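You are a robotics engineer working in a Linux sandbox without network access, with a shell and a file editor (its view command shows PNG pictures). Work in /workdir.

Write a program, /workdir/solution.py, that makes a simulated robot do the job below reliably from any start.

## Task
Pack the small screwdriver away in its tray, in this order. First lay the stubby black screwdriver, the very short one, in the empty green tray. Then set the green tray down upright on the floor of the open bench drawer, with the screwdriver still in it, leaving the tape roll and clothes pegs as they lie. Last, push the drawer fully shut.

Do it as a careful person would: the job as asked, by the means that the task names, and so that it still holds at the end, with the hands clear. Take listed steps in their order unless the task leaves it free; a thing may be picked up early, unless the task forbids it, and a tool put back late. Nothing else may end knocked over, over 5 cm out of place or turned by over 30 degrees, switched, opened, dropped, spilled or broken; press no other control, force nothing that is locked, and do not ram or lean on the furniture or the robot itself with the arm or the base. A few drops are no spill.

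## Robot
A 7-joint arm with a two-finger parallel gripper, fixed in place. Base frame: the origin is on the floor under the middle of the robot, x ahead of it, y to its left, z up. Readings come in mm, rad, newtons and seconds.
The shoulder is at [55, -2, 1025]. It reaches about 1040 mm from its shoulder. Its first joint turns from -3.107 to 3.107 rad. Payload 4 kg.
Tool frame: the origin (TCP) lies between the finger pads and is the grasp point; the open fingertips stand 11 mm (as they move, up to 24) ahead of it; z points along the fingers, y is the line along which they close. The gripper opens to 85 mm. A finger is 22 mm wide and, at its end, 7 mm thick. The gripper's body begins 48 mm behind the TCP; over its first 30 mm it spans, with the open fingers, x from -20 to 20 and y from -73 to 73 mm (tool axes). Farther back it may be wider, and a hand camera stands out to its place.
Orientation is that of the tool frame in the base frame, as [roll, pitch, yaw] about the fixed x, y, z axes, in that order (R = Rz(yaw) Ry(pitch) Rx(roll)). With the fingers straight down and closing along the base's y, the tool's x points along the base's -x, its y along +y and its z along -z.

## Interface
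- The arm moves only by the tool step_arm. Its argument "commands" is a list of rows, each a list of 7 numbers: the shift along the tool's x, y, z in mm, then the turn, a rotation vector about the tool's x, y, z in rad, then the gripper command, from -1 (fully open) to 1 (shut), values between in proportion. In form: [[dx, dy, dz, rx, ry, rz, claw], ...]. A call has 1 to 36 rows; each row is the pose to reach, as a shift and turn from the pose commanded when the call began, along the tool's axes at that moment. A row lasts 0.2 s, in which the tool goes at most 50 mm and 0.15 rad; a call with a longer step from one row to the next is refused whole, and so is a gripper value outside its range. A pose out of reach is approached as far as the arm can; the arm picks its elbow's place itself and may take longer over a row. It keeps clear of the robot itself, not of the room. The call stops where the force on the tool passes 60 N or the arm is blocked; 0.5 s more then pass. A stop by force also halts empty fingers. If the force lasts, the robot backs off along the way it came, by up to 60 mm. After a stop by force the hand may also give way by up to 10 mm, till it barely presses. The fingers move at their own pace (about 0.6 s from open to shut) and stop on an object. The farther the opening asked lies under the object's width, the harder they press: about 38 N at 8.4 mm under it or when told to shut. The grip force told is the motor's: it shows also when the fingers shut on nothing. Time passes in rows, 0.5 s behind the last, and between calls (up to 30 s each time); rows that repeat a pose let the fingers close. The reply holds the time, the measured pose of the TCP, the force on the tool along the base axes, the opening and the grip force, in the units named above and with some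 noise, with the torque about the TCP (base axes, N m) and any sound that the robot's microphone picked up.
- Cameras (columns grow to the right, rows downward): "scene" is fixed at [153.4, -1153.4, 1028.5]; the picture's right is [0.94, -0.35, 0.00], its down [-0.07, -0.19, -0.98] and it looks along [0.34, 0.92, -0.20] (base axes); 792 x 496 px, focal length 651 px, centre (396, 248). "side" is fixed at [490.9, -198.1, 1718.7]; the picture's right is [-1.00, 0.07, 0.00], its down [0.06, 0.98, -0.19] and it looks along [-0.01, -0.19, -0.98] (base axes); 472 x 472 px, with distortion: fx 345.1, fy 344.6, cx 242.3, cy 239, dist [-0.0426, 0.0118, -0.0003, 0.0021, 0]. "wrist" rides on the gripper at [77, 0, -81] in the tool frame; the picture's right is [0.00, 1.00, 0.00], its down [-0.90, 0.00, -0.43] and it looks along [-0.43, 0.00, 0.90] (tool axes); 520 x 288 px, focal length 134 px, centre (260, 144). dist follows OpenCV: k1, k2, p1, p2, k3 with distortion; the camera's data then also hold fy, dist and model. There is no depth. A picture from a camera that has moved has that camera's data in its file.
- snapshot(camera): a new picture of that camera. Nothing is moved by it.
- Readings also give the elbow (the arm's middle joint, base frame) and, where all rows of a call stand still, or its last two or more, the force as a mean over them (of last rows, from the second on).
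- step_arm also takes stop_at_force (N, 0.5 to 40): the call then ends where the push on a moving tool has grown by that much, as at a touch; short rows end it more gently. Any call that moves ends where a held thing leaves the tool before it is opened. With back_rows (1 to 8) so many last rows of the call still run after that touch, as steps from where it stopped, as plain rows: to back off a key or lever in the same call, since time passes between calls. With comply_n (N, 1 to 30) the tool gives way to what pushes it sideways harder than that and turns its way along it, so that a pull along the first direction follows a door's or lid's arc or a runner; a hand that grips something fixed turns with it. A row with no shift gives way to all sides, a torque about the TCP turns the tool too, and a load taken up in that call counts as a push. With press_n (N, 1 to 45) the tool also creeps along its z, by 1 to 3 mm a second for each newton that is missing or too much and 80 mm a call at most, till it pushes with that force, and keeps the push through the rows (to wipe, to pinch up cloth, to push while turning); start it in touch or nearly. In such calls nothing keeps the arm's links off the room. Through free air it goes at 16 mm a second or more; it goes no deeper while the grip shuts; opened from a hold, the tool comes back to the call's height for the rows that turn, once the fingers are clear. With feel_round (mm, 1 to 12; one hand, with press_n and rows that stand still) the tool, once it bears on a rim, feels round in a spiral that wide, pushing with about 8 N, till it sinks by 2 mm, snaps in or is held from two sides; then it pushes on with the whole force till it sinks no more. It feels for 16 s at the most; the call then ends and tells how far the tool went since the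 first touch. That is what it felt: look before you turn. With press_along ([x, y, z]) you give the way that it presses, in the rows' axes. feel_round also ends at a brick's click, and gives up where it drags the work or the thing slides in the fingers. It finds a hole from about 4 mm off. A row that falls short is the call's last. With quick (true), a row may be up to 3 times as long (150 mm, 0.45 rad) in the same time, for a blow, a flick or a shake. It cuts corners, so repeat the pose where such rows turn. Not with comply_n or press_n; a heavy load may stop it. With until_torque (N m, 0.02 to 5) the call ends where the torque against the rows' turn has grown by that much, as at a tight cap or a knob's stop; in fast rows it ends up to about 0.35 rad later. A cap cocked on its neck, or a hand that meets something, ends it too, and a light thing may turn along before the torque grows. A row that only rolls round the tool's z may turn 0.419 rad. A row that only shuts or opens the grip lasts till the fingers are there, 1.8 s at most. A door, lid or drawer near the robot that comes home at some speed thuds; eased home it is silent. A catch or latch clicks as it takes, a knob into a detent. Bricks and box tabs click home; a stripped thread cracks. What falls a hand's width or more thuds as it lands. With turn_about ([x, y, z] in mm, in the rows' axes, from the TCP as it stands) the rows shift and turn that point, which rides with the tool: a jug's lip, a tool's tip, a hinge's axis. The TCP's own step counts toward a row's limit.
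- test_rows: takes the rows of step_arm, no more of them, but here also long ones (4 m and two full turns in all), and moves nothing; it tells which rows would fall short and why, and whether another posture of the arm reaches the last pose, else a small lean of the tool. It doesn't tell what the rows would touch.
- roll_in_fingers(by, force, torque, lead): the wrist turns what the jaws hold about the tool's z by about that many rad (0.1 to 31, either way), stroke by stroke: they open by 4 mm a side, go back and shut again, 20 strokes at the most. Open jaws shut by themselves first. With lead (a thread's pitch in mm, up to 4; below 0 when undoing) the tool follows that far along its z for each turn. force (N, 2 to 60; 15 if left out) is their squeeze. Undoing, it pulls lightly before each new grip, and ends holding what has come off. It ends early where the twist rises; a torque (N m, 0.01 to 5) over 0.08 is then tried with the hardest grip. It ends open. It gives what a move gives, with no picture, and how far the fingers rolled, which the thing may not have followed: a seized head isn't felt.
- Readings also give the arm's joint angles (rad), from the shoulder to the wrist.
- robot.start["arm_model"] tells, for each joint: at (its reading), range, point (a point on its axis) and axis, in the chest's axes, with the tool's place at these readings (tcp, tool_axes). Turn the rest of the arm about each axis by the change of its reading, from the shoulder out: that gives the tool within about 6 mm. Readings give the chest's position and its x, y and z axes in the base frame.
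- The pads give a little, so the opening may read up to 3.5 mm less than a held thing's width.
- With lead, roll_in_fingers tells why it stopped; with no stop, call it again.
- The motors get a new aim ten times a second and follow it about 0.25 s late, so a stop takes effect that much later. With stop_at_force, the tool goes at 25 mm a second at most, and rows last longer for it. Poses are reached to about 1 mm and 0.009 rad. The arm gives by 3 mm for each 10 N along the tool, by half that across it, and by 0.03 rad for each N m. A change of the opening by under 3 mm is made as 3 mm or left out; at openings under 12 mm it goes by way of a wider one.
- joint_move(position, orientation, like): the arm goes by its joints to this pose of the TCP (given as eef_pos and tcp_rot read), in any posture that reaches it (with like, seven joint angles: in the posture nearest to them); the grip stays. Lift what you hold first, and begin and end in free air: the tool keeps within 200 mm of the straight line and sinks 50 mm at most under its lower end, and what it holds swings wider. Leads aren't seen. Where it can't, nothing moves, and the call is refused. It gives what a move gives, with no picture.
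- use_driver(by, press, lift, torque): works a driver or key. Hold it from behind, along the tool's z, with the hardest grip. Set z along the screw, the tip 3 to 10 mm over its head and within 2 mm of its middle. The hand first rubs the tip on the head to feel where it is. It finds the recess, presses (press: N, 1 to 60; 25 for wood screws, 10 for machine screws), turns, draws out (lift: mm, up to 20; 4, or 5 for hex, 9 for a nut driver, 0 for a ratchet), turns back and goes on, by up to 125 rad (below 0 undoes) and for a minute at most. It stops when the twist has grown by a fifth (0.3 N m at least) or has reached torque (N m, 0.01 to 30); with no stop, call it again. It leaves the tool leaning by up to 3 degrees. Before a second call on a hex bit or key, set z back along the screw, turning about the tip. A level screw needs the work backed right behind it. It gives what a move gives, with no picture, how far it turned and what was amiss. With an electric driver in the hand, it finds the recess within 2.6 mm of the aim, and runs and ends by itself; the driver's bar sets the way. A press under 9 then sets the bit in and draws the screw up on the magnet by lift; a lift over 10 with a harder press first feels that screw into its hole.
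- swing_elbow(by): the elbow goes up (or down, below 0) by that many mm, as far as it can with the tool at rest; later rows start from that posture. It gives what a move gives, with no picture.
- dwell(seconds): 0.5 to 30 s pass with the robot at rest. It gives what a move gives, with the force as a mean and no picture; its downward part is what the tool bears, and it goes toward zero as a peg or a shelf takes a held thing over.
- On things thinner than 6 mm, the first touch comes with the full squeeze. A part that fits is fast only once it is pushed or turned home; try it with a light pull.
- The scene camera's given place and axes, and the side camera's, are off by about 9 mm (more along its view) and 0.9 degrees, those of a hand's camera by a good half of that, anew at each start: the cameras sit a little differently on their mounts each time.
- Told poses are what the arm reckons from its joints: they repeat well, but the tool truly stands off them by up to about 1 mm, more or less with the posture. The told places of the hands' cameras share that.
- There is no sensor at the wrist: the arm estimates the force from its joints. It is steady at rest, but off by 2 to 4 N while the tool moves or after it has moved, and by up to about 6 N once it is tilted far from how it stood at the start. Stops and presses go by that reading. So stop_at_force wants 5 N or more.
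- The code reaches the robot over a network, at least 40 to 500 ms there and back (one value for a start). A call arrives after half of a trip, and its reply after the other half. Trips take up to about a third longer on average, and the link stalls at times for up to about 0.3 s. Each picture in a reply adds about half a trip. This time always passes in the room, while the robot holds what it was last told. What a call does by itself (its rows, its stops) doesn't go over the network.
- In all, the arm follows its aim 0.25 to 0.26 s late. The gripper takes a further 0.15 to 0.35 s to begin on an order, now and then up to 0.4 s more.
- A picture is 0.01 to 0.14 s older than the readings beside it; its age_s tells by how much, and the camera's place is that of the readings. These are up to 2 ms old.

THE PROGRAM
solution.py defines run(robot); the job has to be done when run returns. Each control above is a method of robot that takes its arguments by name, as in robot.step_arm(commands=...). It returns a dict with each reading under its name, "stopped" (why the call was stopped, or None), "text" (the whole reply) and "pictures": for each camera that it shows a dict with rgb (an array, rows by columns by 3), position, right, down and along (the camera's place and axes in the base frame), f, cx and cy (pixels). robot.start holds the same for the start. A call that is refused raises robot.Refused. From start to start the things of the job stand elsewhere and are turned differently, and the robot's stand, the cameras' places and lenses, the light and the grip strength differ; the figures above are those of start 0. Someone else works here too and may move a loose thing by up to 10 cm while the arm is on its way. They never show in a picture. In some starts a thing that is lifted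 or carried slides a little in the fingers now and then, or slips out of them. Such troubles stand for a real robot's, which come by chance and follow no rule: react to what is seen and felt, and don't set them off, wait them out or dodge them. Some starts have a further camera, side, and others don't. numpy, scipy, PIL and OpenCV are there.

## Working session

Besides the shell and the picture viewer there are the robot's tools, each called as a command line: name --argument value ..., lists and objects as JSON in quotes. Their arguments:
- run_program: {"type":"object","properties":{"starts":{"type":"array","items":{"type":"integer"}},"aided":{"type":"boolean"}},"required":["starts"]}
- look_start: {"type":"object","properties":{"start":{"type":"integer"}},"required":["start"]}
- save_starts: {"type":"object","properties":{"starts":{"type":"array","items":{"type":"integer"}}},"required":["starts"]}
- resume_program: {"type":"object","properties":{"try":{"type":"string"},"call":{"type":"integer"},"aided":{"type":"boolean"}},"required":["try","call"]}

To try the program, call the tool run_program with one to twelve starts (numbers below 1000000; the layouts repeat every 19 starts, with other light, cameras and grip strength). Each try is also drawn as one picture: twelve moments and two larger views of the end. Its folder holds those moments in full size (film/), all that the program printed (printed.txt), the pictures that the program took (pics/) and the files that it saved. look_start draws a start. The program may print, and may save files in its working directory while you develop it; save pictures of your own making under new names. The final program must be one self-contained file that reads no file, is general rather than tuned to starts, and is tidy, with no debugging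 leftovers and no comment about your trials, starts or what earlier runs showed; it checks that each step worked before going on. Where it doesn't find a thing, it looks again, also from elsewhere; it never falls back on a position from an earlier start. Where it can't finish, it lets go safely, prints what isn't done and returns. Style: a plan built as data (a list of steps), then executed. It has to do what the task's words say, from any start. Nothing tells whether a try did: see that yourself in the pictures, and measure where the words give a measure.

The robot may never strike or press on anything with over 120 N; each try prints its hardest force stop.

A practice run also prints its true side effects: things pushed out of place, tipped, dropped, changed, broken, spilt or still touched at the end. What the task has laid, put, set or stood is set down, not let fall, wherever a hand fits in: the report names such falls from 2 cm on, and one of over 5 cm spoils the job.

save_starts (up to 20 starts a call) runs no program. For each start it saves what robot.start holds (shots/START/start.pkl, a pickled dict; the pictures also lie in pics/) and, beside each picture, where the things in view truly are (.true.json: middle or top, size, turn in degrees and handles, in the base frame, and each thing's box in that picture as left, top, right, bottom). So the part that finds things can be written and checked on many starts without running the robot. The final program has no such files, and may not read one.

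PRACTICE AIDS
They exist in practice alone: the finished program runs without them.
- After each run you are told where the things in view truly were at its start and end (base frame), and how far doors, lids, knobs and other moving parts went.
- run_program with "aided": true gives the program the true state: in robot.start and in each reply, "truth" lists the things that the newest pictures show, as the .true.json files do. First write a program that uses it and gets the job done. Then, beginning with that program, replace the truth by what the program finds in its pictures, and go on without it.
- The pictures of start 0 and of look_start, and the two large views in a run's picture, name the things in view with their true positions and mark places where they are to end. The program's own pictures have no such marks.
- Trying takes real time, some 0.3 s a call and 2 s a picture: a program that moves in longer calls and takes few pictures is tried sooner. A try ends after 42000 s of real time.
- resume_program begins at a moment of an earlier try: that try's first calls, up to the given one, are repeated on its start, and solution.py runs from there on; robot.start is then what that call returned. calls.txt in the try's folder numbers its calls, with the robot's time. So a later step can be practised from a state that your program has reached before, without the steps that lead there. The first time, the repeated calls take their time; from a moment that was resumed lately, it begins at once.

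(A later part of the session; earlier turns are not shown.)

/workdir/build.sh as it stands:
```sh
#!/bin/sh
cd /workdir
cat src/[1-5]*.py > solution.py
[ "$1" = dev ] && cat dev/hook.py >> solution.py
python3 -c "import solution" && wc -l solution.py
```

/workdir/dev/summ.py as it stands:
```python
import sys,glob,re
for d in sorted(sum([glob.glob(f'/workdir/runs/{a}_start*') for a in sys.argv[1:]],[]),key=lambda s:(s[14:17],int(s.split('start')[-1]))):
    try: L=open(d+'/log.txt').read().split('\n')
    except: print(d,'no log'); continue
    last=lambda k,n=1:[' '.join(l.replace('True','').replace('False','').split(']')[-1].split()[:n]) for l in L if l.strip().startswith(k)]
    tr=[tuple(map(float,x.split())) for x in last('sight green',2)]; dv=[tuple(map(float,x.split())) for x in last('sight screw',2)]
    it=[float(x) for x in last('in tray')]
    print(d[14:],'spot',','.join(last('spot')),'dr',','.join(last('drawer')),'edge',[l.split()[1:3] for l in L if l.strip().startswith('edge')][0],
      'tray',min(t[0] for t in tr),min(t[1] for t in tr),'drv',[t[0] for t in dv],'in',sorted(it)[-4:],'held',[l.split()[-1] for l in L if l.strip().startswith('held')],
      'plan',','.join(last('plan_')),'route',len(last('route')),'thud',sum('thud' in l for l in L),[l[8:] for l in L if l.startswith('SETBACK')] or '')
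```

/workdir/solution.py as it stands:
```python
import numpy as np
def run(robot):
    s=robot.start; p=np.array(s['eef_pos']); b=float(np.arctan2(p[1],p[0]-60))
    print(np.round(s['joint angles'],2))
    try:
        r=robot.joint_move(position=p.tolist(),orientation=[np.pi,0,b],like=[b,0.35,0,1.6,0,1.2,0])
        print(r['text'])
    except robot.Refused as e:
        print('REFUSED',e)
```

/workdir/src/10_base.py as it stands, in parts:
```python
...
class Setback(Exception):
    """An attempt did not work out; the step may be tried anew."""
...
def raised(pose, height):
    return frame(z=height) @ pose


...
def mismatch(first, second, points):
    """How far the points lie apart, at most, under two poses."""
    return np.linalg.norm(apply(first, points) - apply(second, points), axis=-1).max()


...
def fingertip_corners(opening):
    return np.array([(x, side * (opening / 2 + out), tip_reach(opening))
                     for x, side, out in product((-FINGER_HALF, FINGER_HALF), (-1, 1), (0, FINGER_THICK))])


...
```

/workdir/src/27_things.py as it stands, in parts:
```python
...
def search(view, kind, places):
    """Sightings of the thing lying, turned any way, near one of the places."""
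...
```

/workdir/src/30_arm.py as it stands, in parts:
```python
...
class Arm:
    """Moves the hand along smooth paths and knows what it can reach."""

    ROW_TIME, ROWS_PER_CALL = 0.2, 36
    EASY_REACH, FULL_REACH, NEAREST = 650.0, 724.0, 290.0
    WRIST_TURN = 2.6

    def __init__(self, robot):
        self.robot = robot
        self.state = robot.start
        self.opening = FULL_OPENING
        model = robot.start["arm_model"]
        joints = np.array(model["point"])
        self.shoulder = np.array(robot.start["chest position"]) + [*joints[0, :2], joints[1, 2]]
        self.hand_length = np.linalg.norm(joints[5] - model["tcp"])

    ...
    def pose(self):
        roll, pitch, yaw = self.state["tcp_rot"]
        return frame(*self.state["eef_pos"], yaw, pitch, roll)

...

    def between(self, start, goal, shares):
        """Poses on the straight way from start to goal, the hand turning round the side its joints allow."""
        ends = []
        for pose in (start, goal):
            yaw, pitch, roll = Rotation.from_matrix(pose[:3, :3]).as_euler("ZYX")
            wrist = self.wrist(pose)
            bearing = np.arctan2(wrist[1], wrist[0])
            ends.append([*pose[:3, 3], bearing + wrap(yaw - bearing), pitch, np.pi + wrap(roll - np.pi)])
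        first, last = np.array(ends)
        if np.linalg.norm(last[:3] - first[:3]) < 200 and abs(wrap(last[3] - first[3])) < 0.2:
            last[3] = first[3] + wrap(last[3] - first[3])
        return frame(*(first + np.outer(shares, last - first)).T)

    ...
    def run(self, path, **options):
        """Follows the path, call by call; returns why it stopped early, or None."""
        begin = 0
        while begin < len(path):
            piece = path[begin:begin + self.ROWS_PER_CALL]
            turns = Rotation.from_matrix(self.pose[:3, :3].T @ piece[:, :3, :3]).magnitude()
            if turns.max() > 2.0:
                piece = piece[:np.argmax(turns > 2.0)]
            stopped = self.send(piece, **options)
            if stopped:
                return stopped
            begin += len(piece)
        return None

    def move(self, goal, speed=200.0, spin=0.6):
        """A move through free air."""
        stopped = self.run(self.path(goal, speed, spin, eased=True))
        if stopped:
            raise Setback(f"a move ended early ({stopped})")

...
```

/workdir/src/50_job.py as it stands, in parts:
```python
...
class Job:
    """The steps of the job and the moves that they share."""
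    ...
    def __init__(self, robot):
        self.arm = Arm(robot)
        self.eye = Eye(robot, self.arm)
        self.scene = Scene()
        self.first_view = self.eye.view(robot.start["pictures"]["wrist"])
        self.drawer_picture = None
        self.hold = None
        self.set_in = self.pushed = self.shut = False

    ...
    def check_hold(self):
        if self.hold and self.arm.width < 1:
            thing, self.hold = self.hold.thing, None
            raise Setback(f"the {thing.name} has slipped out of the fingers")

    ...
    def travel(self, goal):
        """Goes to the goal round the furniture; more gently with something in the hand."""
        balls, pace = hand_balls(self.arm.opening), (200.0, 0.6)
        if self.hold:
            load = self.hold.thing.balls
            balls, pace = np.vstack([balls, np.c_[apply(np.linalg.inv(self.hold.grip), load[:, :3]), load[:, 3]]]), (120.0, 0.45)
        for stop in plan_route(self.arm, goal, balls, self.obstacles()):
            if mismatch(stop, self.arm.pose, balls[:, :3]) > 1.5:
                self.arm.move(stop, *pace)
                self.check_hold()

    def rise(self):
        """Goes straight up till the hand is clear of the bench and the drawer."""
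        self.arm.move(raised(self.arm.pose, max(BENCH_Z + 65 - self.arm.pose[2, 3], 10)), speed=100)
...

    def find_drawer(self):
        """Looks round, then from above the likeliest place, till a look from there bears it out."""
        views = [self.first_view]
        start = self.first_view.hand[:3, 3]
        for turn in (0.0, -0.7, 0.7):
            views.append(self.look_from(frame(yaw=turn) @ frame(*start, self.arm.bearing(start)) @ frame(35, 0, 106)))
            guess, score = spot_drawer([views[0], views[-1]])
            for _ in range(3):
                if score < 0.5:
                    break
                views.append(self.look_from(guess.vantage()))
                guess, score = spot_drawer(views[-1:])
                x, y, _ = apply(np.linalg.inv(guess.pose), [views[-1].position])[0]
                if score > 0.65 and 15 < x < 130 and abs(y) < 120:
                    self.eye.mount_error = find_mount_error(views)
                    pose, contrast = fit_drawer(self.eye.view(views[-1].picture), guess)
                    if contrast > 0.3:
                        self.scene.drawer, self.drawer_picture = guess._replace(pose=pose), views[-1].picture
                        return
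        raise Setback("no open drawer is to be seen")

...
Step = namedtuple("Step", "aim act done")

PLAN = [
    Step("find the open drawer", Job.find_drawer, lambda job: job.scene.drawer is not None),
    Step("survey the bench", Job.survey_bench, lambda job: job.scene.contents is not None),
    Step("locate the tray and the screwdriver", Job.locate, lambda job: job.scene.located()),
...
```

run_program --starts '[55,1012,1055,1017,1041,25]' --aided true

```text
start 55: the program ran to its end; ended at 8 s after 1 calls; force stops 0; side effects: none; picture: runs/014_start55/film.png
truly, at the start (base frame, mm): stubby screwdriver middle [603.0, 391.0, 765.0], turned -45.0 degrees; the green parts tray top [818.0, 299.0, 753.0], turned -16.0 degrees; green parts tray middle [818.0, 299.0, 762.0], turned -16.0 degrees; the right bench drawer top [644.0, 119.0, 600.0], turned -45.0 degrees; right bench drawer middle [640.0, 115.0, 623.0], slid to 250.0 (shut 0.0, open 330.0); jaw of the blue spare peg middle [581.0, 83.0, 615.0], turned to -0.0 degrees (shut 0.0, open 22.0)
truly, at the end (base frame, mm): stubby screwdriver middle [603.0, 391.0, 765.0], turned -45.0 degrees; the green parts tray top [818.0, 299.0, 753.0], turned -16.0 degrees; green parts tray middle [818.0, 299.0, 762.0], turned -16.0 degrees; the right bench drawer top [644.0, 119.0, 600.0], turned -45.0 degrees; right bench drawer middle [640.0, 115.0, 623.0], slid to 250.0 (shut 0.0, open 330.0); jaw of the blue spare peg middle [581.0, 83.0, 615.0], turned to -0.0 degrees (shut 0.0, open 22.0)
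truly, parts that move: right bench drawer slides from 0 (shut) to 330 (open) mm: 250 at the start, 250 to 250 on the way, 250 at the end; jaw of the blue spare peg turns from 0 (shut) to 22 (open) degrees: -0 at the start, -0 to -0 on the way, -0 at the end
[ 2.19 -0.88  1.34  1.67  0.86  1.69  2.3 ]
clock: 7.5
eef_pos: [459.0, -20.9, 1027.1]
tcp_rot: [3.141, -0.005, -0.052]
wrist_force: [0.0, -1.5, -0.4]
moment: [0.28, -0.01, -0.17]
width: 85.2
grasp_force: 0.1
joint angles: [-0.12, 0.241, -0.082, 1.644, 0.021, 1.253, -0.019]
elbow: [158.1, -17.0, 1434.0]
chest position: [-0.1, 0.1, 1024.9]
chest axes: [[1.0, 0.0, 0.0], [0.0, 1.0, 0.0], [0.0, 0.0, 1.0]]

start 1012: the program ran to its end; ended at 8 s after 1 calls; force stops 0; side effects: none; picture: runs/014_start1012/film.png
truly, at the start (base frame, mm): stubby screwdriver middle [603.0, 391.0, 765.0], turned -45.0 degrees; the green parts tray top [874.0, 105.0, 753.0], turned 133.0 degrees; green parts tray middle [874.0, 105.0, 762.0], turned 133.0 degrees; the right bench drawer top [644.0, 120.0, 600.0], turned -45.0 degrees; right bench drawer middle [640.0, 116.0, 623.0], slid to 250.0 (shut 0.0, open 330.0)
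truly, at the end (base frame, mm): stubby screwdriver middle [603.0, 391.0, 765.0], turned -45.0 degrees; the green parts tray top [874.0, 105.0, 753.0], turned 133.0 degrees; green parts tray middle [874.0, 105.0, 762.0], turned 133.0 degrees; the right bench drawer top [644.0, 120.0, 600.0], turned -45.0 degrees; right bench drawer middle [640.0, 116.0, 623.0], slid to 250.0 (shut 0.0, open 330.0)
truly, parts that move: right bench drawer slides from 0 (shut) to 330 (open) mm: 250 at the start, 250 to 250 on the way, 250 at the end
[ 2.18 -0.69  1.39  1.67  0.68  1.61  2.32]
clock: 7.5
eef_pos: [431.5, 23.7, 1058.7]
tcp_rot: [3.138, 0.003, 0.066]
wrist_force: [-0.6, -0.2, 1.4]
moment: [-0.02, -0.09, 0.21]
width: 85.3
grasp_force: 0.1
joint angles: [-0.051, 0.166, -0.136, 1.637, 0.026, 1.344, -0.023]
elbow: [128.0, -8.9, 1440.0]
chest position: [0.1, -0.1, 1024.9]
chest axes: [[1.0, 0.0, 0.0], [0.0, 1.0, 0.0], [0.0, 0.0, 1.0]]

start 1055: the program ran to its end; ended at 8 s after 1 calls; force stops 0; side effects: none; picture: runs/014_start1055/film.png
truly, at the start (base frame, mm): stubby screwdriver middle [638.0, 355.0, 765.0], turned -45.0 degrees; the green parts tray top [704.0, 231.0, 753.0], turned 63.0 degrees; green parts tray middle [704.0, 231.0, 762.0], turned 63.0 degrees; the right bench drawer top [680.0, 84.0, 600.0], turned -45.0 degrees; right bench drawer middle [676.0, 80.0, 623.0], slid to 250.0 (shut 0.0, open 330.0)
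truly, at the end (base frame, mm): stubby screwdriver middle [638.0, 355.0, 765.0], turned -45.0 degrees; the green parts tray top [704.0, 231.0, 753.0], turned 63.0 degrees; green parts tray middle [704.0, 231.0, 762.0], turned 63.0 degrees; the right bench drawer top [680.0, 84.0, 600.0], turned -45.0 degrees; right bench drawer middle [676.0, 80.0, 623.0], slid to 250.0 (shut 0.0, open 330.0)
truly, parts that move: right bench drawer slides from 0 (shut) to 330 (open) mm: 250 at the start, 250 to 250 on the way, 250 at the end
[ 2.09 -0.82  1.41  1.67  0.8   1.62  2.44]
clock: 7.8
eef_pos: [457.2, -50.7, 1027.3]
tcp_rot: [3.14, 0.0, -0.127]
wrist_force: [0.3, -0.2, 0.0]
moment: [0.01, 0.14, 0.11]
width: 85.2
grasp_force: 0.1
joint angles: [-0.183, 0.246, -0.072, 1.637, 0.021, 1.26, -0.019]
elbow: [159.1, -23.9, 1433.1]
chest position: [0.2, -0.1, 1025.0]
chest axes: [[1.0, 0.0, 0.0], [0.0, 1.0, 0.0], [0.0, 0.0, 1.0]]

start 1017: the program ran to its end; ended at 7 s after 1 calls; force stops 0; side effects: none; picture: runs/014_start1017/film.png
truly, at the start (base frame, mm): stubby screwdriver middle [638.0, 356.0, 765.0], turned -45.0 degrees; the green parts tray top [704.0, 231.0, 753.0], turned 63.0 degrees; green parts tray middle [704.0, 231.0, 762.0], turned 63.0 degrees; the right bench drawer top [680.0, 84.0, 600.0], turned -45.0 degrees; right bench drawer middle [676.0, 80.0, 623.0], slid to 250.0 (shut 0.0, open 330.0)
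truly, at the end (base frame, mm): stubby screwdriver middle [638.0, 356.0, 765.0], turned -45.0 degrees; the green parts tray top [704.0, 231.0, 753.0], turned 63.0 degrees; green parts tray middle [704.0, 231.0, 762.0], turned 63.0 degrees; the right bench drawer top [680.0, 84.0, 600.0], turned -45.0 degrees; right bench drawer middle [676.0, 80.0, 623.0], slid to 250.0 (shut 0.0, open 330.0)
truly, parts that move: right bench drawer slides from 0 (shut) to 330 (open) mm: 250 at the start, 250 to 250 on the way, 250 at the end
[-0.81  0.82 -1.71  1.59  0.82  1.66  2.27]
clock: 7.4
eef_pos: [459.1, 12.6, 1038.3]
tcp_rot: [-3.14, -0.002, 0.033]
wrist_force: [0.2, 0.2, -1.3]
moment: [0.04, -0.02, -0.19]
width: 85.3
grasp_force: 0.0
joint angles: [-0.094, 0.239, -0.154, 1.613, 0.037, 1.292, -0.033]
elbow: [157.9, -15.1, 1433.8]
chest position: [0.2, 0.1, 1024.5]
chest axes: [[1.0, 0.0, 0.0], [0.0, 1.0, 0.0], [0.0, 0.0, 1.0]]

start 1041: the program ran to its end; ended at 8 s after 1 calls; force stops 0; side effects: none; picture: runs/014_start1041/film.png
truly, at the start (base frame, mm): stubby screwdriver middle [603.0, 391.0, 765.0], turned -45.0 degrees; the green parts tray top [677.0, 287.0, 753.0], turned 32.0 degrees; green parts tray middle [677.0, 287.0, 762.0], turned 32.0 degrees; the right bench drawer top [644.0, 120.0, 600.0], turned -45.0 degrees; right bench drawer middle [640.0, 116.0, 623.0], slid to 250.0 (shut 0.0, open 330.0); jaw of the blue spare peg middle [581.0, 84.0, 615.0], turned to -0.0 degrees (shut 0.0, open 22.0); clothes peg middle [578.0, 87.0, 601.0], turned -45.0 degrees; jaw of the red spare peg middle [624.0, 112.0, 615.0], turned to -0.0 degrees (shut 0.0, open 22.0); clothes peg middle [620.0, 115.0, 601.0], turned -35.0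 degrees; jaw of the yellow spare peg middle [666.0, 141.0, 615.0], turned to -0.0 degrees (shut 0.0, open 22.0); masking tape middle [509.0, 226.0, 612.0], turned -45.0 degrees; clothes peg middle [662.0, 143.0, 601.0], turned -25.0 degrees
truly, at the end (base frame, mm): stubby screwdriver middle [603.0, 391.0, 765.0], turned -45.0 degrees; the green parts tray top [677.0, 287.0, 753.0], turned 32.0 degrees; green parts tray middle [677.0, 287.0, 762.0], turned 32.0 degrees; the right bench drawer top [644.0, 120.0, 600.0], turned -45.0 degrees; right bench drawer middle [640.0, 116.0, 623.0], slid to 250.0 (shut 0.0, open 330.0); jaw of the blue spare peg middle [581.0, 84.0, 615.0], turned to -0.0 degrees (shut 0.0, open 22.0); clothes peg middle [578.0, 87.0, 601.0], turned -45.0 degrees; jaw of the red spare peg middle [624.0, 112.0, 615.0], turned to -0.0 degrees (shut 0.0, open 22.0); clothes peg middle [620.0, 115.0, 601.0], turned -35.0 degrees; jaw of the yellow spare peg middle [666.0, 141.0, 615.0], turned to -0.0 degrees (shut 0.0, open 22.0); masking tape middle [509.0, 226.0, 612.0], turned -45.0 degrees; clothes peg middle [662.0, 143.0, 601.0], turned -25.0 degrees
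truly, parts that move: right bench drawer slides from 0 (shut) to 330 (open) mm: 250 at the start, 250 to 250 on the way, 250 at the end; jaw of the blue spare peg turns from 0 (shut) to 22 (open) degrees: -0 at the start, -0 to -0 on the way, -0 at the end; jaw of the red spare peg turns from 0 (shut) to 22 (open) degrees: -0 at the start, -0 to -0 on the way, -0 at the end; jaw of the yellow spare peg turns from 0 (shut) to 22 (open) degrees: -0 at the start, -0 to -0 on the way, -0 at the end
[ 0.82  0.71  1.42  1.68 -0.72  1.39 -2.44]
clock: 7.8
eef_pos: [497.1, 1.2, 969.6]
tcp_rot: [3.14, 0.002, 0.003]
wrist_force: [1.5, 1.6, -0.2]
moment: [-0.35, 0.28, 0.01]
width: 85.2
grasp_force: 0.2
joint angles: [0.058, 0.375, 0.079, 1.648, -0.031, 1.122, 0.035]
elbow: [215.3, 3.0, 1415.9]
chest position: [0.1, -0.1, 1024.7]
chest axes: [[1.0, 0.0, 0.0], [0.0, 1.0, 0.0], [0.0, 0.0, 1.0]]

start 25: the program ran to its end; ended at 9 s after 1 calls; force stops 0; side effects: none; picture: runs/014_start25/film.png
truly, at the start (base frame, mm): stubby screwdriver middle [703.0, 550.0, 765.0], turned -90.0 degrees; the green parts tray top [825.0, 122.0, 753.0], turned -77.0 degrees; green parts tray middle [825.0, 122.0, 762.0], turned -77.0 degrees; the right bench drawer top [540.0, 329.0, 600.0], turned -90.0 degrees; right bench drawer middle [535.0, 329.0, 623.0], slid to 250.0 (shut 0.0, open 330.0); scrap of clear wrapping film middle [966.0, 25.0, 830.0], its own corners [[946.0, 62.0, 825.0], [936.0, -7.0, 825.0], [985.0, -10.0, 825.0], [994.0, 49.0, 825.0]], 87% lying open
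truly, at the end (base frame, mm): stubby screwdriver middle [703.0, 550.0, 765.0], turned -90.0 degrees; the green parts tray top [825.0, 122.0, 753.0], turned -77.0 degrees; green parts tray middle [825.0, 122.0, 762.0], turned -77.0 degrees; the right bench drawer top [540.0, 329.0, 600.0], turned -90.0 degrees; right bench drawer middle [535.0, 329.0, 623.0], slid to 250.0 (shut 0.0, open 330.0); scrap of clear wrapping film middle [966.0, 25.0, 830.0], its own corners [[946.0, 62.0, 825.0], [936.0, -7.0, 825.0], [985.0, -10.0, 825.0], [994.0, 49.0, 825.0]], 87% lying open
truly, parts that move: right bench drawer slides from 0 (shut) to 330 (open) mm: 250 at the start, 250 to 250 on the way, 250 at the end
[-0.63  0.72 -1.07  1.47  0.64  1.33  2.66]
clock: 8.4
eef_pos: [542.4, -18.9, 965.3]
tcp_rot: [-3.138, -0.002, -0.035]
wrist_force: [0.8, 0.2, -1.1]
moment: [0.0, 0.27, 0.01]
width: 85.3
grasp_force: 0.0
joint angles: [0.033, 0.476, 0.117, 1.501, -0.061, 1.166, 0.063]
elbow: [253.9, 0.9, 1397.9]
chest position: [0.1, 0.1, 1024.8]
chest axes: [[1.0, 0.0, 0.0], [0.0, 1.0, 0.0], [0.0, 0.0, 1.0]]
```

```bash
cd /workdir && python3 - <<'E'
import re
p='src/30_arm.py'; s=open(p).read()
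s=s.replace('''    WRIST_TURN = 2.6
''','''    WRIST_TURN = 2.6
    ELBOW_UP = np.array([0.0, 0.35, 0.0, 1.6, 0.0, 1.2, 0.0])
''')
s=s.replace('''    def between(self, start, goal, shares):''','''    def untwist(self):
        """Goes by the joints into the posture with the elbow up and the camera outward; returns whether it got there."""
        bearing = self.bearing(self.pose[:3, 3])
        posture = np.r_[bearing, self.ELBOW_UP[1:]]
        for height in (0, 80, 160):
            with suppress(self.robot.Refused):
                self.state = self.robot.joint_move(position=raised(self.pose, height)[:3, 3].tolist(),
                                                   orientation=[np.pi, 0.0, float(bearing)], like=posture.tolist())
                break
        return bool(np.abs(self.state["joint angles"] - posture).max() < 1.0)

    def between(self, start, goal, shares):''')
s=s.replace('''            if stopped:
                return stopped
            begin += len(piece)''','''            if stopped:
                return stopped
            if mismatch(self.pose, piece[-1], fingertip_corners(FULL_OPENING)) > 20:
                raise Setback("the arm fell short of its aim")
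            begin += len(piece)''')
open(p,'w').write(s)
p='src/50_job.py'; s=open(p).read()
s=s.replace("self.set_in = self.pushed = self.shut = False","self.untwisted = self.set_in = self.pushed = self.shut = False")
s=s.replace('''    def find_drawer(self):''','''    def untwist_arm(self):
        self.untwisted = self.arm.untwist()

    def find_drawer(self):''')
s=s.replace('''PLAN = [
''','''PLAN = [
    Step("bring the arm into its working posture", Job.untwist_arm, lambda job: job.untwisted),
''')
open(p,'w').write(s)
E
python3 - <<'E'
import glob,re,numpy as np
np.set_printoptions(precision=2,suppress=True,linewidth=200)
Q=[];Er=[]
for f in glob.glob('/workdir/runs/00[6-9]_*/log.txt'):
    if 'start55' in f: continue
    for l in open(f):
        m=re.search(r' q \[([^\]]*)\]',l)
        if m:
            Q.append([float(x) for x in m.group(1).split()])
            e=[float(x) for x in re.search(r'err \[([^\]]*)\]',l).group(1).split()]
            if np.linalg.norm(e)>4 and 'stopped' not in l: print(f[14:28],l[:200].rstrip())
Q=np.array(Q); print(Q.min(0),Q.max(0))
E
```

```text
007_start42/lo      t96.8 n36 at [682.2 -15.7 661.8] err [-7.8 -6.1  0. ] F [-14.7, -8.2, 4.8] w 0.0 q [-0.9  1.5 -0.9  1.6  0.6  0.1  1. ] {'stop_at_force': 40}
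008_start29/lo      t147.6 n36 at [717.7 -45.5 661.7] err [-5.6 -5.8 -0.3] F [-13.9, -7.8, 3.4] w 0.0 q [-0.9  1.6 -1.1  1.4  0.7  0.3  1. ] {'stop_at_force': 40}
008_start29/lo      t159.5 n36 at [790.8  27.8 661.8] err [-4.1 -3.7  0. ] F [-23.4, -14.2, 5.1] w 0.0 q [-0.7  1.6 -1.1  1.2  0.6  0.3  0.9] {'stop_at_force': 15}
007_start41/lo      t105.2 n36 at [752.7  -5.2 662.2] err [-5.4 -5.9  0.3] F [-9.5, -7.4, 3.2] w 0.0 q [-0.7  1.5 -0.8  1.3 -0.2  0.3  1.7] {'stop_at_force': 40}
009_start48/lo      t104.7 n36 at [714.9 -45.1 661.8] err [-5.1 -5.9  0.1] F [-13.4, -9.3, -0.7] w 0.0 q [-0.9  1.6 -1.   1.4  0.6  0.3  1.1] {'stop_at_force': 40}
006_start11/lo      t110.3 n36 at [643.6 -33.3 661.9] err [-4.9  5.9 -0.2] F [-10.9, 10.1, 1.5] w 0.0 q [ 0.9  1.5  1.   1.8  0.9 -0.1 -2.5] {'stop_at_force': 40}
006_start2/log      t102.3 n36 at [717.2  28.1 661.9] err [-4.1 -3.4 -0.2] F [-10.9, -3.0, 6.0] w 0.0 q [-0.3  1.3  0.   1.5 -1.8  0.8  2.7] {'stop_at_force': 40}
009_start54/lo      t121.4 n36 at [ 476.8 -439.7  662.3] err [-7.7 -0.4  0.5] F [-15.8, 2.0, 1.8] w 0.0 q [-1.7  1.5 -1.   1.6  0.8  0.1  0.9] {'stop_at_force': 40}
009_start54/lo      t133.2 n36 at [ 578.5 -439.6  662. ] err [-6.6 -0.3 -0. ] F [-25.3, 3.6, 4.7] w 0.0 q [-1.5  1.5 -0.9  1.5  0.7  0.1  0.8] {'stop_at_force': 15}
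009_start50/lo      t96.0 n36 at [611.4  -6.6 662.8] err [-5.2 -5.3  0.8] F [-14.4, -7.2, 1.9] w 0.0 q [-1.   1.5 -0.8  1.8  0.7 -0.1  1. ] {'stop_at_force': 40}
008_start33/lo      t194.2 n36 at [648.8  26.9 661.9] err [-5.9 -6.4  0. ] F [-13.2, -9.1, 6.4] w 0.0 q [-0.9  1.5 -0.9  1.7 -0.1 -0.1  1.6] {'stop_at_force': 40}
006_start0/log      t110.2 n36 at [ 425.3 -488.5  662.1] err [-7.9 -2.9  0.2] F [-9.6, 0.1, 2.2] w 0.0 q [-1.8  1.6 -1.   1.5  0.3  0.3  1.4] {'stop_at_force': 40}
007_start43/lo      t103.0 n36 at [681.5  -5.3 662. ] err [-4.2 -3.9 -0.1] F [-9.6, -3.9, 2.2] w 0.0 q [-0.9  1.5 -0.9  1.6  0.5  0.1  1.1] {'stop_at_force': 40}
008_start31/lo      t117.1 n36 at [608.7  -6.8 662.4] err [-5.2 -6.1  0.4] F [-13.5, -12.1, 6.0] w 0.0 q [-1.   1.5 -0.8  1.8  0.7 -0.1  1. ] {'stop_at_force': 40}
008_start31/lo      t129.2 n36 at [681.6  66.4 662.1] err [-4.6 -4.7  0. ] F [-22.2, -18.2, 7.7] w 0.0 q [-0.7  1.5 -0.8  1.7  0.6 -0.1  0.9] {'stop_at_force': 15}
007_start47/lo      t96.8 n36 at [485.3 426.7 661.9] err [ 0.2 -8.4 -0.1] F [-6.6, -16.1, 3.1] w 0.0 q [-0.1  1.5 -0.9  1.7  0.2  0.   1.4] {'stop_at_force': 40}
009_start53/lo      t96.7 n36 at [681.4 -11.1 662. ] err [-4.2 -5.7  0.1] F [-6.7, -8.6, 3.3] w 0.0 q [-0.9  1.5 -0.9  1.6  0.4  0.1  1.2] {'stop_at_force': 40}
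009_start53/lo      t108.8 n36 at [755.6  63.2 662.2] err [-4.6 -6.   0.2] F [-16.1, -17.8, 7.4] w 0.0 q [-0.7  1.5 -0.9  1.4  0.3  0.1  1.1] {'stop_at_force': 15}
007_start39/lo      t102.1 n36 at [486.6 431.4 662.1] err [ 0.3 -5.3  0. ] F [-0.1, -11.5, 2.2] w 0.0 q [-0.1  1.5 -0.9  1.7  0.5  0.   1.1] {'stop_at_force': 40}
007_start45/lo      t103.4 n36 at [492.4 425.  662.2] err [ 0.4 -7.5  0.3] F [-3.4, -12.3, 4.1] w 0.0 q [-0.1  1.5 -0.9  1.6  0.5  0.1  1.1] {'stop_at_force': 40}
008_start32/lo      t141.1 n36 at [488.1 431.7 662.3] err [ 1.4 -6.5  0.3] F [-0.7, -12.2, 7.4] w 0.0 q [-0.1  1.5 -0.9  1.7 -0.1  0.   1.7] {'stop_at_force': 40}
007_start44/lo      t102.1 n36 at [479.  435.4 662.4] err [-6.7  0.7  0.2] F [-13.0, -4.0, 4.3] w 0.0 q [ 1.4  1.3  0.3  1.7 -1.5 -0.5  0.3] {'stop_at_force': 40}
008_start20/lo      t124.9 n36 at [490.5 429.  662.2] err [ 0.4 -6.2  0.2] F [1.6, -11.2, 3.4] w 0.0 q [-0.1  1.5 -0.9  1.6 -0.1  0.1  1.7] {'stop_at_force': 40}
007_start46/lo      t104.6 n36 at [682.1 -78.4 662.5] err [-5.7 -5.7  0.7] F [-10.3, -8.3, 1.9] w 0.0 q [-1.   1.6 -1.   1.5  0.5  0.3  1.2] {'stop_at_force': 40}
[-2.2  0.  -1.3  0.6 -2.3 -0.9 -2.7] [1.8 1.7 1.2 2.3 1.3 1.2 2.9]
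```

```bash
cd /workdir && python3 - <<'E'
p='src/30_arm.py'; s=open(p).read()
s=s.replace('''            if mismatch(self.pose, piece[-1], fingertip_corners(FULL_OPENING)) > 20:
                raise Setback("the arm fell short of its aim")
''','')
s=s.replace('''    ELBOW_UP = np.array([0.0, 0.35, 0.0, 1.6, 0.0, 1.2, 0.0])
''','')
s=s.replace("posture = np.r_[bearing, self.ELBOW_UP[1:]]","posture = np.array([bearing, 0.35, 0.0, 1.6, 0.0, 1.2, 0.0])")
open(p,'w').write(s)
p='src/50_job.py'; s=open(p).read()
s=s.replace('''                self.arm.move(stop, *pace)
                self.check_hold()
''','''                self.arm.move(stop, *pace)
                self.check_hold()
        if mismatch(goal, self.arm.pose, balls[:, :3]) > 25:
            raise Setback("the arm fell short of its aim")
''')
open(p,'w').write(s)
E
./build.sh dev
```

```text
1304 solution.py
```

run_program --starts '[55,1012,1025,1020,14,25,1053]'

```text
start 55: the program ran to its end; ended at 126 s after 49 calls; force stops 0; side effects: none; picture: runs/015_start55/film.png
truly, at the start (base frame, mm): stubby screwdriver middle [603.0, 391.0, 765.0], turned -45.0 degrees; the green parts tray top [818.0, 299.0, 753.0], turned -16.0 degrees; green parts tray middle [818.0, 299.0, 762.0], turned -16.0 degrees; the right bench drawer top [644.0, 119.0, 600.0], turned -45.0 degrees; right bench drawer middle [640.0, 115.0, 623.0], slid to 250.0 (shut 0.0, open 330.0); jaw of the blue spare peg middle [581.0, 83.0, 615.0], turned to -0.0 degrees (shut 0.0, open 22.0)
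truly, at the end (base frame, mm): stubby screwdriver middle [887.0, 164.0, 619.0], turned -164.0 degrees; green parts tray middle [886.0, 164.0, 612.0], turned -74.0 degrees; right bench drawer middle [817.0, 292.0, 623.0], slid to -0.0 (shut 0.0, open 330.0); jaw of the blue spare peg middle [758.0, 260.0, 615.0], turned to -0.0 degrees (shut 0.0, open 22.0); jaw of the red spare peg middle [801.0, 289.0, 615.0], turned to -0.0 degrees (shut 0.0, open 22.0); jaw of the yellow spare peg middle [843.0, 317.0, 615.0], turned to -0.0 degrees (shut 0.0, open 22.0); clothes peg middle [839.0, 319.0, 601.0], turned -25.0 degrees; masking tape middle [686.0, 403.0, 612.0], turned -45.0 degrees
truly, parts that move: right bench drawer slides from 0 (shut) to 330 (open) mm: 250 at the start, -0 to 250 on the way, -0 at the end; jaw of the blue spare peg turns from 0 (shut) to 22 (open) degrees: -0 at the start, -0 to -0 on the way, -0 at the end; jaw of the red spare peg turns from 0 (shut) to 22 (open) degrees: -0 at the start, -0 to -0 on the way, -0 at the end; jaw of the yellow spare peg turns from 0 (shut) to 22 (open) degrees: -0 at the start, -0 to -0 on the way, -0 at the end; left front armrest thread slides from 0 (shut) to 0 (open) mm: -0 at the start, -0 to -0 on the way, -0 at the end
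Done: the screwdriver is in the tray, the tray is in the drawer and the drawer is shut.

start 1012: the program ran to its end; ended at 132 s after 51 calls; force stops 0; side effects: none; picture: runs/015_start1012/film.png
truly, at the start (base frame, mm): stubby screwdriver middle [603.0, 391.0, 765.0], turned -45.0 degrees; the green parts tray top [874.0, 105.0, 753.0], turned 133.0 degrees; green parts tray middle [874.0, 105.0, 762.0], turned 133.0 degrees; the right bench drawer top [644.0, 120.0, 600.0], turned -45.0 degrees; right bench drawer middle [640.0, 116.0, 623.0], slid to 250.0 (shut 0.0, open 330.0)
truly, at the end (base frame, mm): stubby screwdriver middle [903.0, 161.0, 619.0], turned -150.0 degrees; green parts tray middle [900.0, 160.0, 612.0], turned 120.0 degrees; right bench drawer middle [817.0, 293.0, 623.0], slid to -0.0 (shut 0.0, open 330.0); jaw of the blue spare peg middle [758.0, 261.0, 615.0], turned to -0.0 degrees (shut 0.0, open 22.0); clothes peg middle [755.0, 264.0, 601.0], turned -45.0 degrees; jaw of the red spare peg middle [801.0, 289.0, 615.0], turned to -0.0 degrees (shut 0.0, open 22.0); jaw of the yellow spare peg middle [843.0, 318.0, 615.0], turned to -0.0 degrees (shut 0.0, open 22.0); masking tape middle [686.0, 403.0, 612.0], turned -45.0 degrees
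truly, parts that move: right bench drawer slides from 0 (shut) to 330 (open) mm: 250 at the start, -0 to 250 on the way, -0 at the end; jaw of the blue spare peg turns from 0 (shut) to 22 (open) degrees: -0 at the start, -0 to -0 on the way, -0 at the end; jaw of the red spare peg turns from 0 (shut) to 22 (open) degrees: -0 at the start, -0 to -0 on the way, -0 at the end; jaw of the yellow spare peg turns from 0 (shut) to 22 (open) degrees: -0 at the start, -0 to -0 on the way, -0 at the end; left bench drawer slides from 0 (shut) to 330 (open) mm: 0 at the start, 0 to 0 on the way, 0 at the end
Done: the screwdriver is in the tray, the tray is in the drawer and the drawer is shut.

start 1025: the program ran to its end; ended at 156 s after 55 calls; force stops 0; side effects: none; picture: runs/015_start1025/film.png
truly, at the start (base frame, mm): stubby screwdriver middle [461.0, 674.0, 765.0], turned -45.0 degrees; the green parts tray top [699.0, 423.0, 753.0], turned 128.0 degrees; green parts tray middle [699.0, 423.0, 762.0], turned 128.0 degrees; the right bench drawer top [503.0, 402.0, 600.0], turned -45.0 degrees; right bench drawer middle [499.0, 398.0, 623.0], slid to 250.0 (shut 0.0, open 330.0)
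truly, at the end (base frame, mm): stubby screwdriver middle [749.0, 435.0, 619.0], turned 92.0 degrees; green parts tray middle [749.0, 432.0, 612.0], turned 0.0 degrees; right bench drawer middle [676.0, 575.0, 623.0], slid to -0.0 (shut 0.0, open 330.0); jaw of the blue spare peg middle [617.0, 543.0, 615.0], turned to -0.0 degrees (shut 0.0, open 22.0); jaw of the red spare peg middle [659.0, 572.0, 615.0], turned to -0.0 degrees (shut 0.0, open 22.0); jaw of the yellow spare peg middle [702.0, 600.0, 615.0], turned to -0.0 degrees (shut 0.0, open 22.0); clothes peg middle [698.0, 602.0, 601.0], turned -25.0 degrees; masking tape middle [544.0, 686.0, 612.0], turned -45.0 degrees
truly, parts that move: right bench drawer slides from 0 (shut) to 330 (open) mm: 250 at the start, -0 to 250 on the way, -0 at the end; jaw of the blue spare peg turns from 0 (shut) to 22 (open) degrees: -0 at the start, -0 to -0 on the way, -0 at the end; jaw of the red spare peg turns from 0 (shut) to 22 (open) degrees: -0 at the start, -0 to -0 on the way, -0 at the end; jaw of the yellow spare peg turns from 0 (shut) to 22 (open) degrees: -0 at the start, -0 to -0 on the way, -0 at the end
Done: the screwdriver is in the tray, the tray is in the drawer and the drawer is shut.

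start 1020: the program ran to its end; ended at 2 s after 19 calls; force stops 0; side effects: none; picture: runs/015_start1020/film.png
truly, at the start (base frame, mm): stubby screwdriver middle [150.0, 653.0, 765.0], turned 0.0 degrees; the green parts tray top [282.0, 623.0, 753.0], turned 47.0 degrees; green parts tray middle [282.0, 623.0, 762.0], turned 47.0 degrees; the right bench drawer top [371.0, 490.0, 600.0], turned 0.0 degrees; right bench drawer middle [371.0, 485.0, 623.0], slid to 250.0 (shut 0.0, open 330.0)
truly, at the end (base frame, mm): stubby screwdriver middle [150.0, 653.0, 765.0], turned 0.0 degrees; the green parts tray top [282.0, 623.0, 753.0], turned 47.0 degrees; green parts tray middle [282.0, 623.0, 762.0], turned 47.0 degrees; the right bench drawer top [371.0, 490.0, 600.0], turned 0.0 degrees; right bench drawer middle [371.0, 485.0, 623.0], slid to 250.0 (shut 0.0, open 330.0)
truly, parts that move: right bench drawer slides from 0 (shut) to 330 (open) mm: 250 at the start, 250 to 250 on the way, 250 at the end
Not done: bring the arm into its working posture; find the open drawer; survey the bench; locate the tray and the screwdriver; pick up the screwdriver; lay the screwdriver in the tray; pick up the tray; set the tray down in the drawer; push the drawer shut.

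start 14: the program ran to its end; ended at 134 s after 51 calls; force stops 0; side effects: none; picture: runs/015_start14/film.png
truly, at the start (base frame, mm): stubby screwdriver middle [567.0, 426.0, 765.0], turned -45.0 degrees; the green parts tray top [707.0, 258.0, 753.0], turned -20.0 degrees; green parts tray middle [707.0, 258.0, 762.0], turned -20.0 degrees; the right bench drawer top [609.0, 155.0, 600.0], turned -45.0 degrees; right bench drawer middle [605.0, 151.0, 623.0], slid to 250.0 (shut 0.0, open 330.0); jaw of the blue spare peg middle [546.0, 119.0, 615.0], turned to -0.0 degrees (shut 0.0, open 22.0); clothes peg middle [543.0, 122.0, 601.0], turned -45.0 degrees; jaw of the red spare peg middle [588.0, 148.0, 615.0], turned to -0.0 degrees (shut 0.0, open 22.0)
truly, at the end (base frame, mm): stubby screwdriver middle [884.0, 164.0, 619.0], turned -45.0 degrees; green parts tray middle [883.0, 163.0, 612.0], turned 45.0 degrees; right bench drawer middle [782.0, 328.0, 623.0], slid to -0.0 (shut 0.0, open 330.0); jaw of the blue spare peg middle [723.0, 296.0, 615.0], turned to -0.0 degrees (shut 0.0, open 22.0); clothes peg middle [719.0, 299.0, 601.0], turned -45.0 degrees; jaw of the red spare peg middle [765.0, 324.0, 615.0], turned to -0.0 degrees (shut 0.0, open 22.0); clothes peg middle [761.0, 327.0, 601.0], turned -35.0 degrees; jaw of the yellow spare peg middle [808.0, 353.0, 615.0], turned to -0.0 degrees (shut 0.0, open 22.0); clothes peg middle [804.0, 355.0, 601.0], turned -25.0 degrees; masking tape middle [650.0, 439.0, 612.0], turned -45.0 degrees
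truly, parts that move: right bench drawer slides from 0 (shut) to 330 (open) mm: 250 at the start, -0 to 250 on the way, -0 at the end; jaw of the blue spare peg turns from 0 (shut) to 22 (open) degrees: -0 at the start, -0 to -0 on the way, -0 at the end; jaw of the red spare peg turns from 0 (shut) to 22 (open) degrees: -0 at the start, -0 to -0 on the way, -0 at the end; jaw of the yellow spare peg turns from 0 (shut) to 22 (open) degrees: -0 at the start, -0 to -0 on the way, -0 at the end; left bench drawer slides from 0 (shut) to 330 (open) mm: 0 at the start, 0 to 0 on the way, 0 at the end; driver bit turns from 0 (shut) to 360 (open) degrees: 0 at the start, 0 to 0 on the way, 0 at the end
Done: the screwdriver is in the tray, the tray is in the drawer and the drawer is shut.

start 25: the program ran to its end; ended at 156 s after 52 calls; force stops 0; side effects: none; picture: runs/015_start25/film.png
truly, at the start (base frame, mm): stubby screwdriver middle [703.0, 550.0, 765.0], turned -90.0 degrees; the green parts tray top [825.0, 122.0, 753.0], turned -77.0 degrees; green parts tray middle [825.0, 122.0, 762.0], turned -77.0 degrees; the right bench drawer top [540.0, 329.0, 600.0], turned -90.0 degrees; right bench drawer middle [535.0, 329.0, 623.0], slid to 250.0 (shut 0.0, open 330.0); scrap of clear wrapping film middle [966.0, 25.0, 830.0], its own corners [[946.0, 62.0, 825.0], [936.0, -7.0, 825.0], [985.0, -10.0, 825.0], [994.0, 49.0, 825.0]], 87% lying open
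truly, at the end (base frame, mm): stubby screwdriver middle [758.0, 208.0, 619.0], turned -179.0 degrees; green parts tray middle [758.0, 208.0, 612.0], turned -90.0 degrees; right bench drawer middle [785.0, 329.0, 623.0], slid to -0.0 (shut 0.0, open 330.0); jaw of the blue spare peg middle [720.0, 348.0, 615.0], turned to -0.0 degrees (shut 0.0, open 22.0); jaw of the red spare peg middle [770.0, 338.0, 615.0], turned to -0.0 degrees (shut 0.0, open 22.0); jaw of the yellow spare peg middle [821.0, 328.0, 615.0], turned to -0.0 degrees (shut 0.0, open 22.0); masking tape middle [770.0, 500.0, 612.0], turned -90.0 degrees
truly, parts that move: right bench drawer slides from 0 (shut) to 330 (open) mm: 250 at the start, -0 to 250 on the way, -0 at the end; jaw of the blue spare peg turns from 0 (shut) to 22 (open) degrees: -0 at the start, -0 to -0 on the way, -0 at the end; jaw of the red spare peg turns from 0 (shut) to 22 (open) degrees: -0 at the start, -0 to -0 on the way, -0 at the end; jaw of the yellow spare peg turns from 0 (shut) to 22 (open) degrees: -0 at the start, -0 to -0 on the way, -0 at the end; tilt tension knob turns from 0 (shut) to 1080 (open) degrees: 360 at the start, 360 to 360 on the way, 360 at the end; tilt housing turns from 0 (shut) to 14 (open) degrees: -0 at the start, -0 to -0 on the way, -0 at the end
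Done: the screwdriver is in the tray, the tray is in the drawer and the drawer is shut.

start 1053: the program ran to its end; ended at 128 s after 50 calls; force stops 0; side effects: none; picture: runs/015_start1053/film.png
truly, at the start (base frame, mm): stubby screwdriver middle [603.0, 320.0, 765.0], turned -45.0 degrees; the green parts tray top [779.0, 268.0, 753.0], turned -114.0 degrees; green parts tray middle [779.0, 268.0, 762.0], turned -114.0 degrees; the right bench drawer top [644.0, 49.0, 600.0], turned -45.0 degrees; right bench drawer middle [640.0, 45.0, 623.0], slid to 250.0 (shut 0.0, open 330.0)
truly, at the end (base frame, mm): stubby screwdriver middle [908.0, 73.0, 619.0], turned -45.0 degrees; green parts tray middle [904.0, 72.0, 612.0], turned -135.0 degrees; right bench drawer middle [817.0, 222.0, 623.0], slid to -0.0 (shut 0.0, open 330.0); jaw of the blue spare peg middle [758.0, 190.0, 615.0], turned to -0.0 degrees (shut 0.0, open 22.0); jaw of the red spare peg middle [801.0, 218.0, 615.0], turned to -0.0 degrees (shut 0.0, open 22.0); jaw of the yellow spare peg middle [843.0, 247.0, 615.0], turned to -0.0 degrees (shut 0.0, open 22.0); clothes peg middle [839.0, 249.0, 601.0], turned -25.0 degrees; masking tape middle [686.0, 333.0, 612.0], turned -45.0 degrees
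truly, parts that move: right bench drawer slides from 0 (shut) to 330 (open) mm: 250 at the start, -0 to 250 on the way, -0 at the end; jaw of the blue spare peg turns from 0 (shut) to 22 (open) degrees: -0 at the start, -0 to -0 on the way, -0 at the end; jaw of the red spare peg turns from 0 (shut) to 22 (open) degrees: -0 at the start, -0 to -0 on the way, -0 at the end; jaw of the yellow spare peg turns from 0 (shut) to 22 (open) degrees: -0 at the start, -0 to -0 on the way, -0 at the end; tilt tension knob turns from 0 (shut) to 1080 (open) degrees: 360 at the start, 360 to 360 on the way, 360 at the end
Done: the screwdriver is in the tray, the tray is in the drawer and the drawer is shut.
```

```bash
cd /workdir && python3 - <<'E'
p='src/30_arm.py'; s=open(p).read()
a=s.index('    def untwist(self):'); b=s.index('    def between(self')
s=s[:a]+'''    def twisted(self):
        """Whether the shoulder is turned over, the elbow far to one side or the last joint wound up."""
        joints = self.state["joint angles"]
        return joints[1] < 0 or abs(joints[2]) > 0.8 or abs(joints[6]) > self.WRIST_TURN - 0.05

    def untwist(self):
        """Goes by the joints into the posture with the elbow up and the camera outward, rising if it has to."""
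        bearing = float(self.bearing(self.pose[:3, 3]))
        for height in (0, 80, 160):
            with suppress(self.robot.Refused):
                self.state = self.robot.joint_move(position=raised(self.pose, height)[:3, 3].tolist(), orientation=[np.pi, 0.0, bearing],
                                                   like=[bearing, 0.35, 0.0, 1.6, 0.0, 1.2, 0.0])
                return
        raise Setback("its joints find no way there")

'''+s[b:]
open(p,'w').write(s)
p='src/50_job.py'; s=open(p).read()
s=s.replace("        self.untwisted = self.set_in = self.pushed = self.shut = False","        self.untwisted = not self.arm.twisted()\n        self.set_in = self.pushed = self.shut = False")
s=s.replace('''        self.untwisted = self.arm.untwist()
''','''        self.arm.untwist()
        self.untwisted = not self.arm.twisted()
''')
open(p,'w').write(s)
p='dev/summ.py'; s=open(p).read()
s=s.replace("[l.split()[1:3] for l in L if l.strip().startswith('edge')][0]","([l.split()[1:3] for l in L if l.strip().startswith('edge')] or [0])[0]")
s=s.replace("    it=[","    if not tr: print(d,'EARLY END'); continue\n    it=[")
open(p,'w').write(s)
E
./build.sh dev; python3 dev/summ.py 009 015
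```

```text
1310 solution.py
009_start48 spot 0.79,0.81 dr 0.50 edge ['235.0', '0.61'] tray 0.99 0.69 drv [0.9, 0.76, 0.72] in [0.22, 0.28, 0.78, 0.79] held ['2.1', '1.7'] plan 0.00,0.95,0.62 route 0 thud 0 
009_start50 spot 0.69,0.82 dr 0.52 edge ['235.0', '0.62'] tray 0.99 0.65 drv [0.86, 0.75, 0.71] in [0.27, 0.29, 0.68, 0.71] held ['1.3', '2.6'] plan 0.00,0.75,0.67 route 0 thud 0 
009_start53 spot 0.81,0.76 dr 0.56 edge ['238.0', '0.45'] tray 0.99 0.67 drv [0.9, 0.72, 0.69] in [0.21, 0.25, 0.76, 0.8] held ['1.4', '3.7'] plan 0.00,0.38,0.62 route 0 thud 0 
009_start54 spot 0.86,0.86 dr 0.52 edge ['235.0', '0.75'] tray 0.98 0.62 drv [0.89, 0.74, 0.68, 0.88, 0.81, 0.76] in [0.24, 0.24, 0.75, 0.8] held ['1.7', '1.4'] plan 0.53,0.54,1.00,0.62 route 0 thud 1 ["Setback('a move ended early (stopped in row 6: the held thing left the tool; the commanded pose is now the measured one)')"]
/workdir/runs/009_start55 EARLY END
009_start56 spot 0.67,0.71 dr 0.53 edge ['235.0', '0.53'] tray 0.98 0.68 drv [0.9, 0.74, 0.76] in [0.18, 0.4, 0.76, 0.8] held ['3.3', '4.9'] plan 1.90,3.20,3.96 route 1 thud 1 
015_start14 spot 0.75,0.77 dr 0.53 edge ['234.0', '0.50'] tray 0.99 0.65 drv [0.91, 0.8, 0.73, 0.72] in [0.24, 0.24, 0.72, 0.78] held ['2.6', '2.5'] plan 0.00,0.00,1.11,0.63 route 0 thud 0 
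015_start25 spot 0.69,0.86 dr 0.53 edge ['236.0', '0.57'] tray 0.98 0.59 drv [0.91, 0.82, 0.85] in [0.0, 0.11, 0.9, 0.91] held ['2.5', '3.1'] plan 4.35,12.90,0.62 route 1 thud 0 
015_start55 spot 0.85,0.81 dr 0.54 edge ['236.0', '0.69'] tray 0.99 0.56 drv [0.89, 0.76, 0.76] in [0.18, 0.19, 0.78, 0.79] held ['2.8', '2.6'] plan 0.46,1.24,0.62 route 0 thud 0 
015_start1012 spot 0.77,0.81 dr 0.55 edge ['235.0', '0.61'] tray 0.99 0.63 drv [0.92, 0.77, 0.82] in [0.0, 0.18, 0.82, 0.83] held ['2.3', '2.5'] plan 1.43,2.14,0.62 route 0 thud 1 
/workdir/runs/015_start1020 EARLY END
015_start1025 spot 0.74,0.80 dr 0.61 edge ['238.0', '0.60'] tray 0.99 0.67 drv [0.9, 0.77, 0.77] in [0.22, 0.38, 0.75, 0.9] held ['3.6', '3.6'] plan 1.63,3.11,3.85 route 1 thud 1 
015_start1053 spot 0.87,0.78 dr 0.47 edge ['234.0', '0.64'] tray 0.99 0.64 drv [0.91, 0.76, 0.68] in [0.19, 0.25, 0.79, 0.81] held ['3.2', '5.2'] plan 0.28,0.79,0.62 route 0 thud 0 
```

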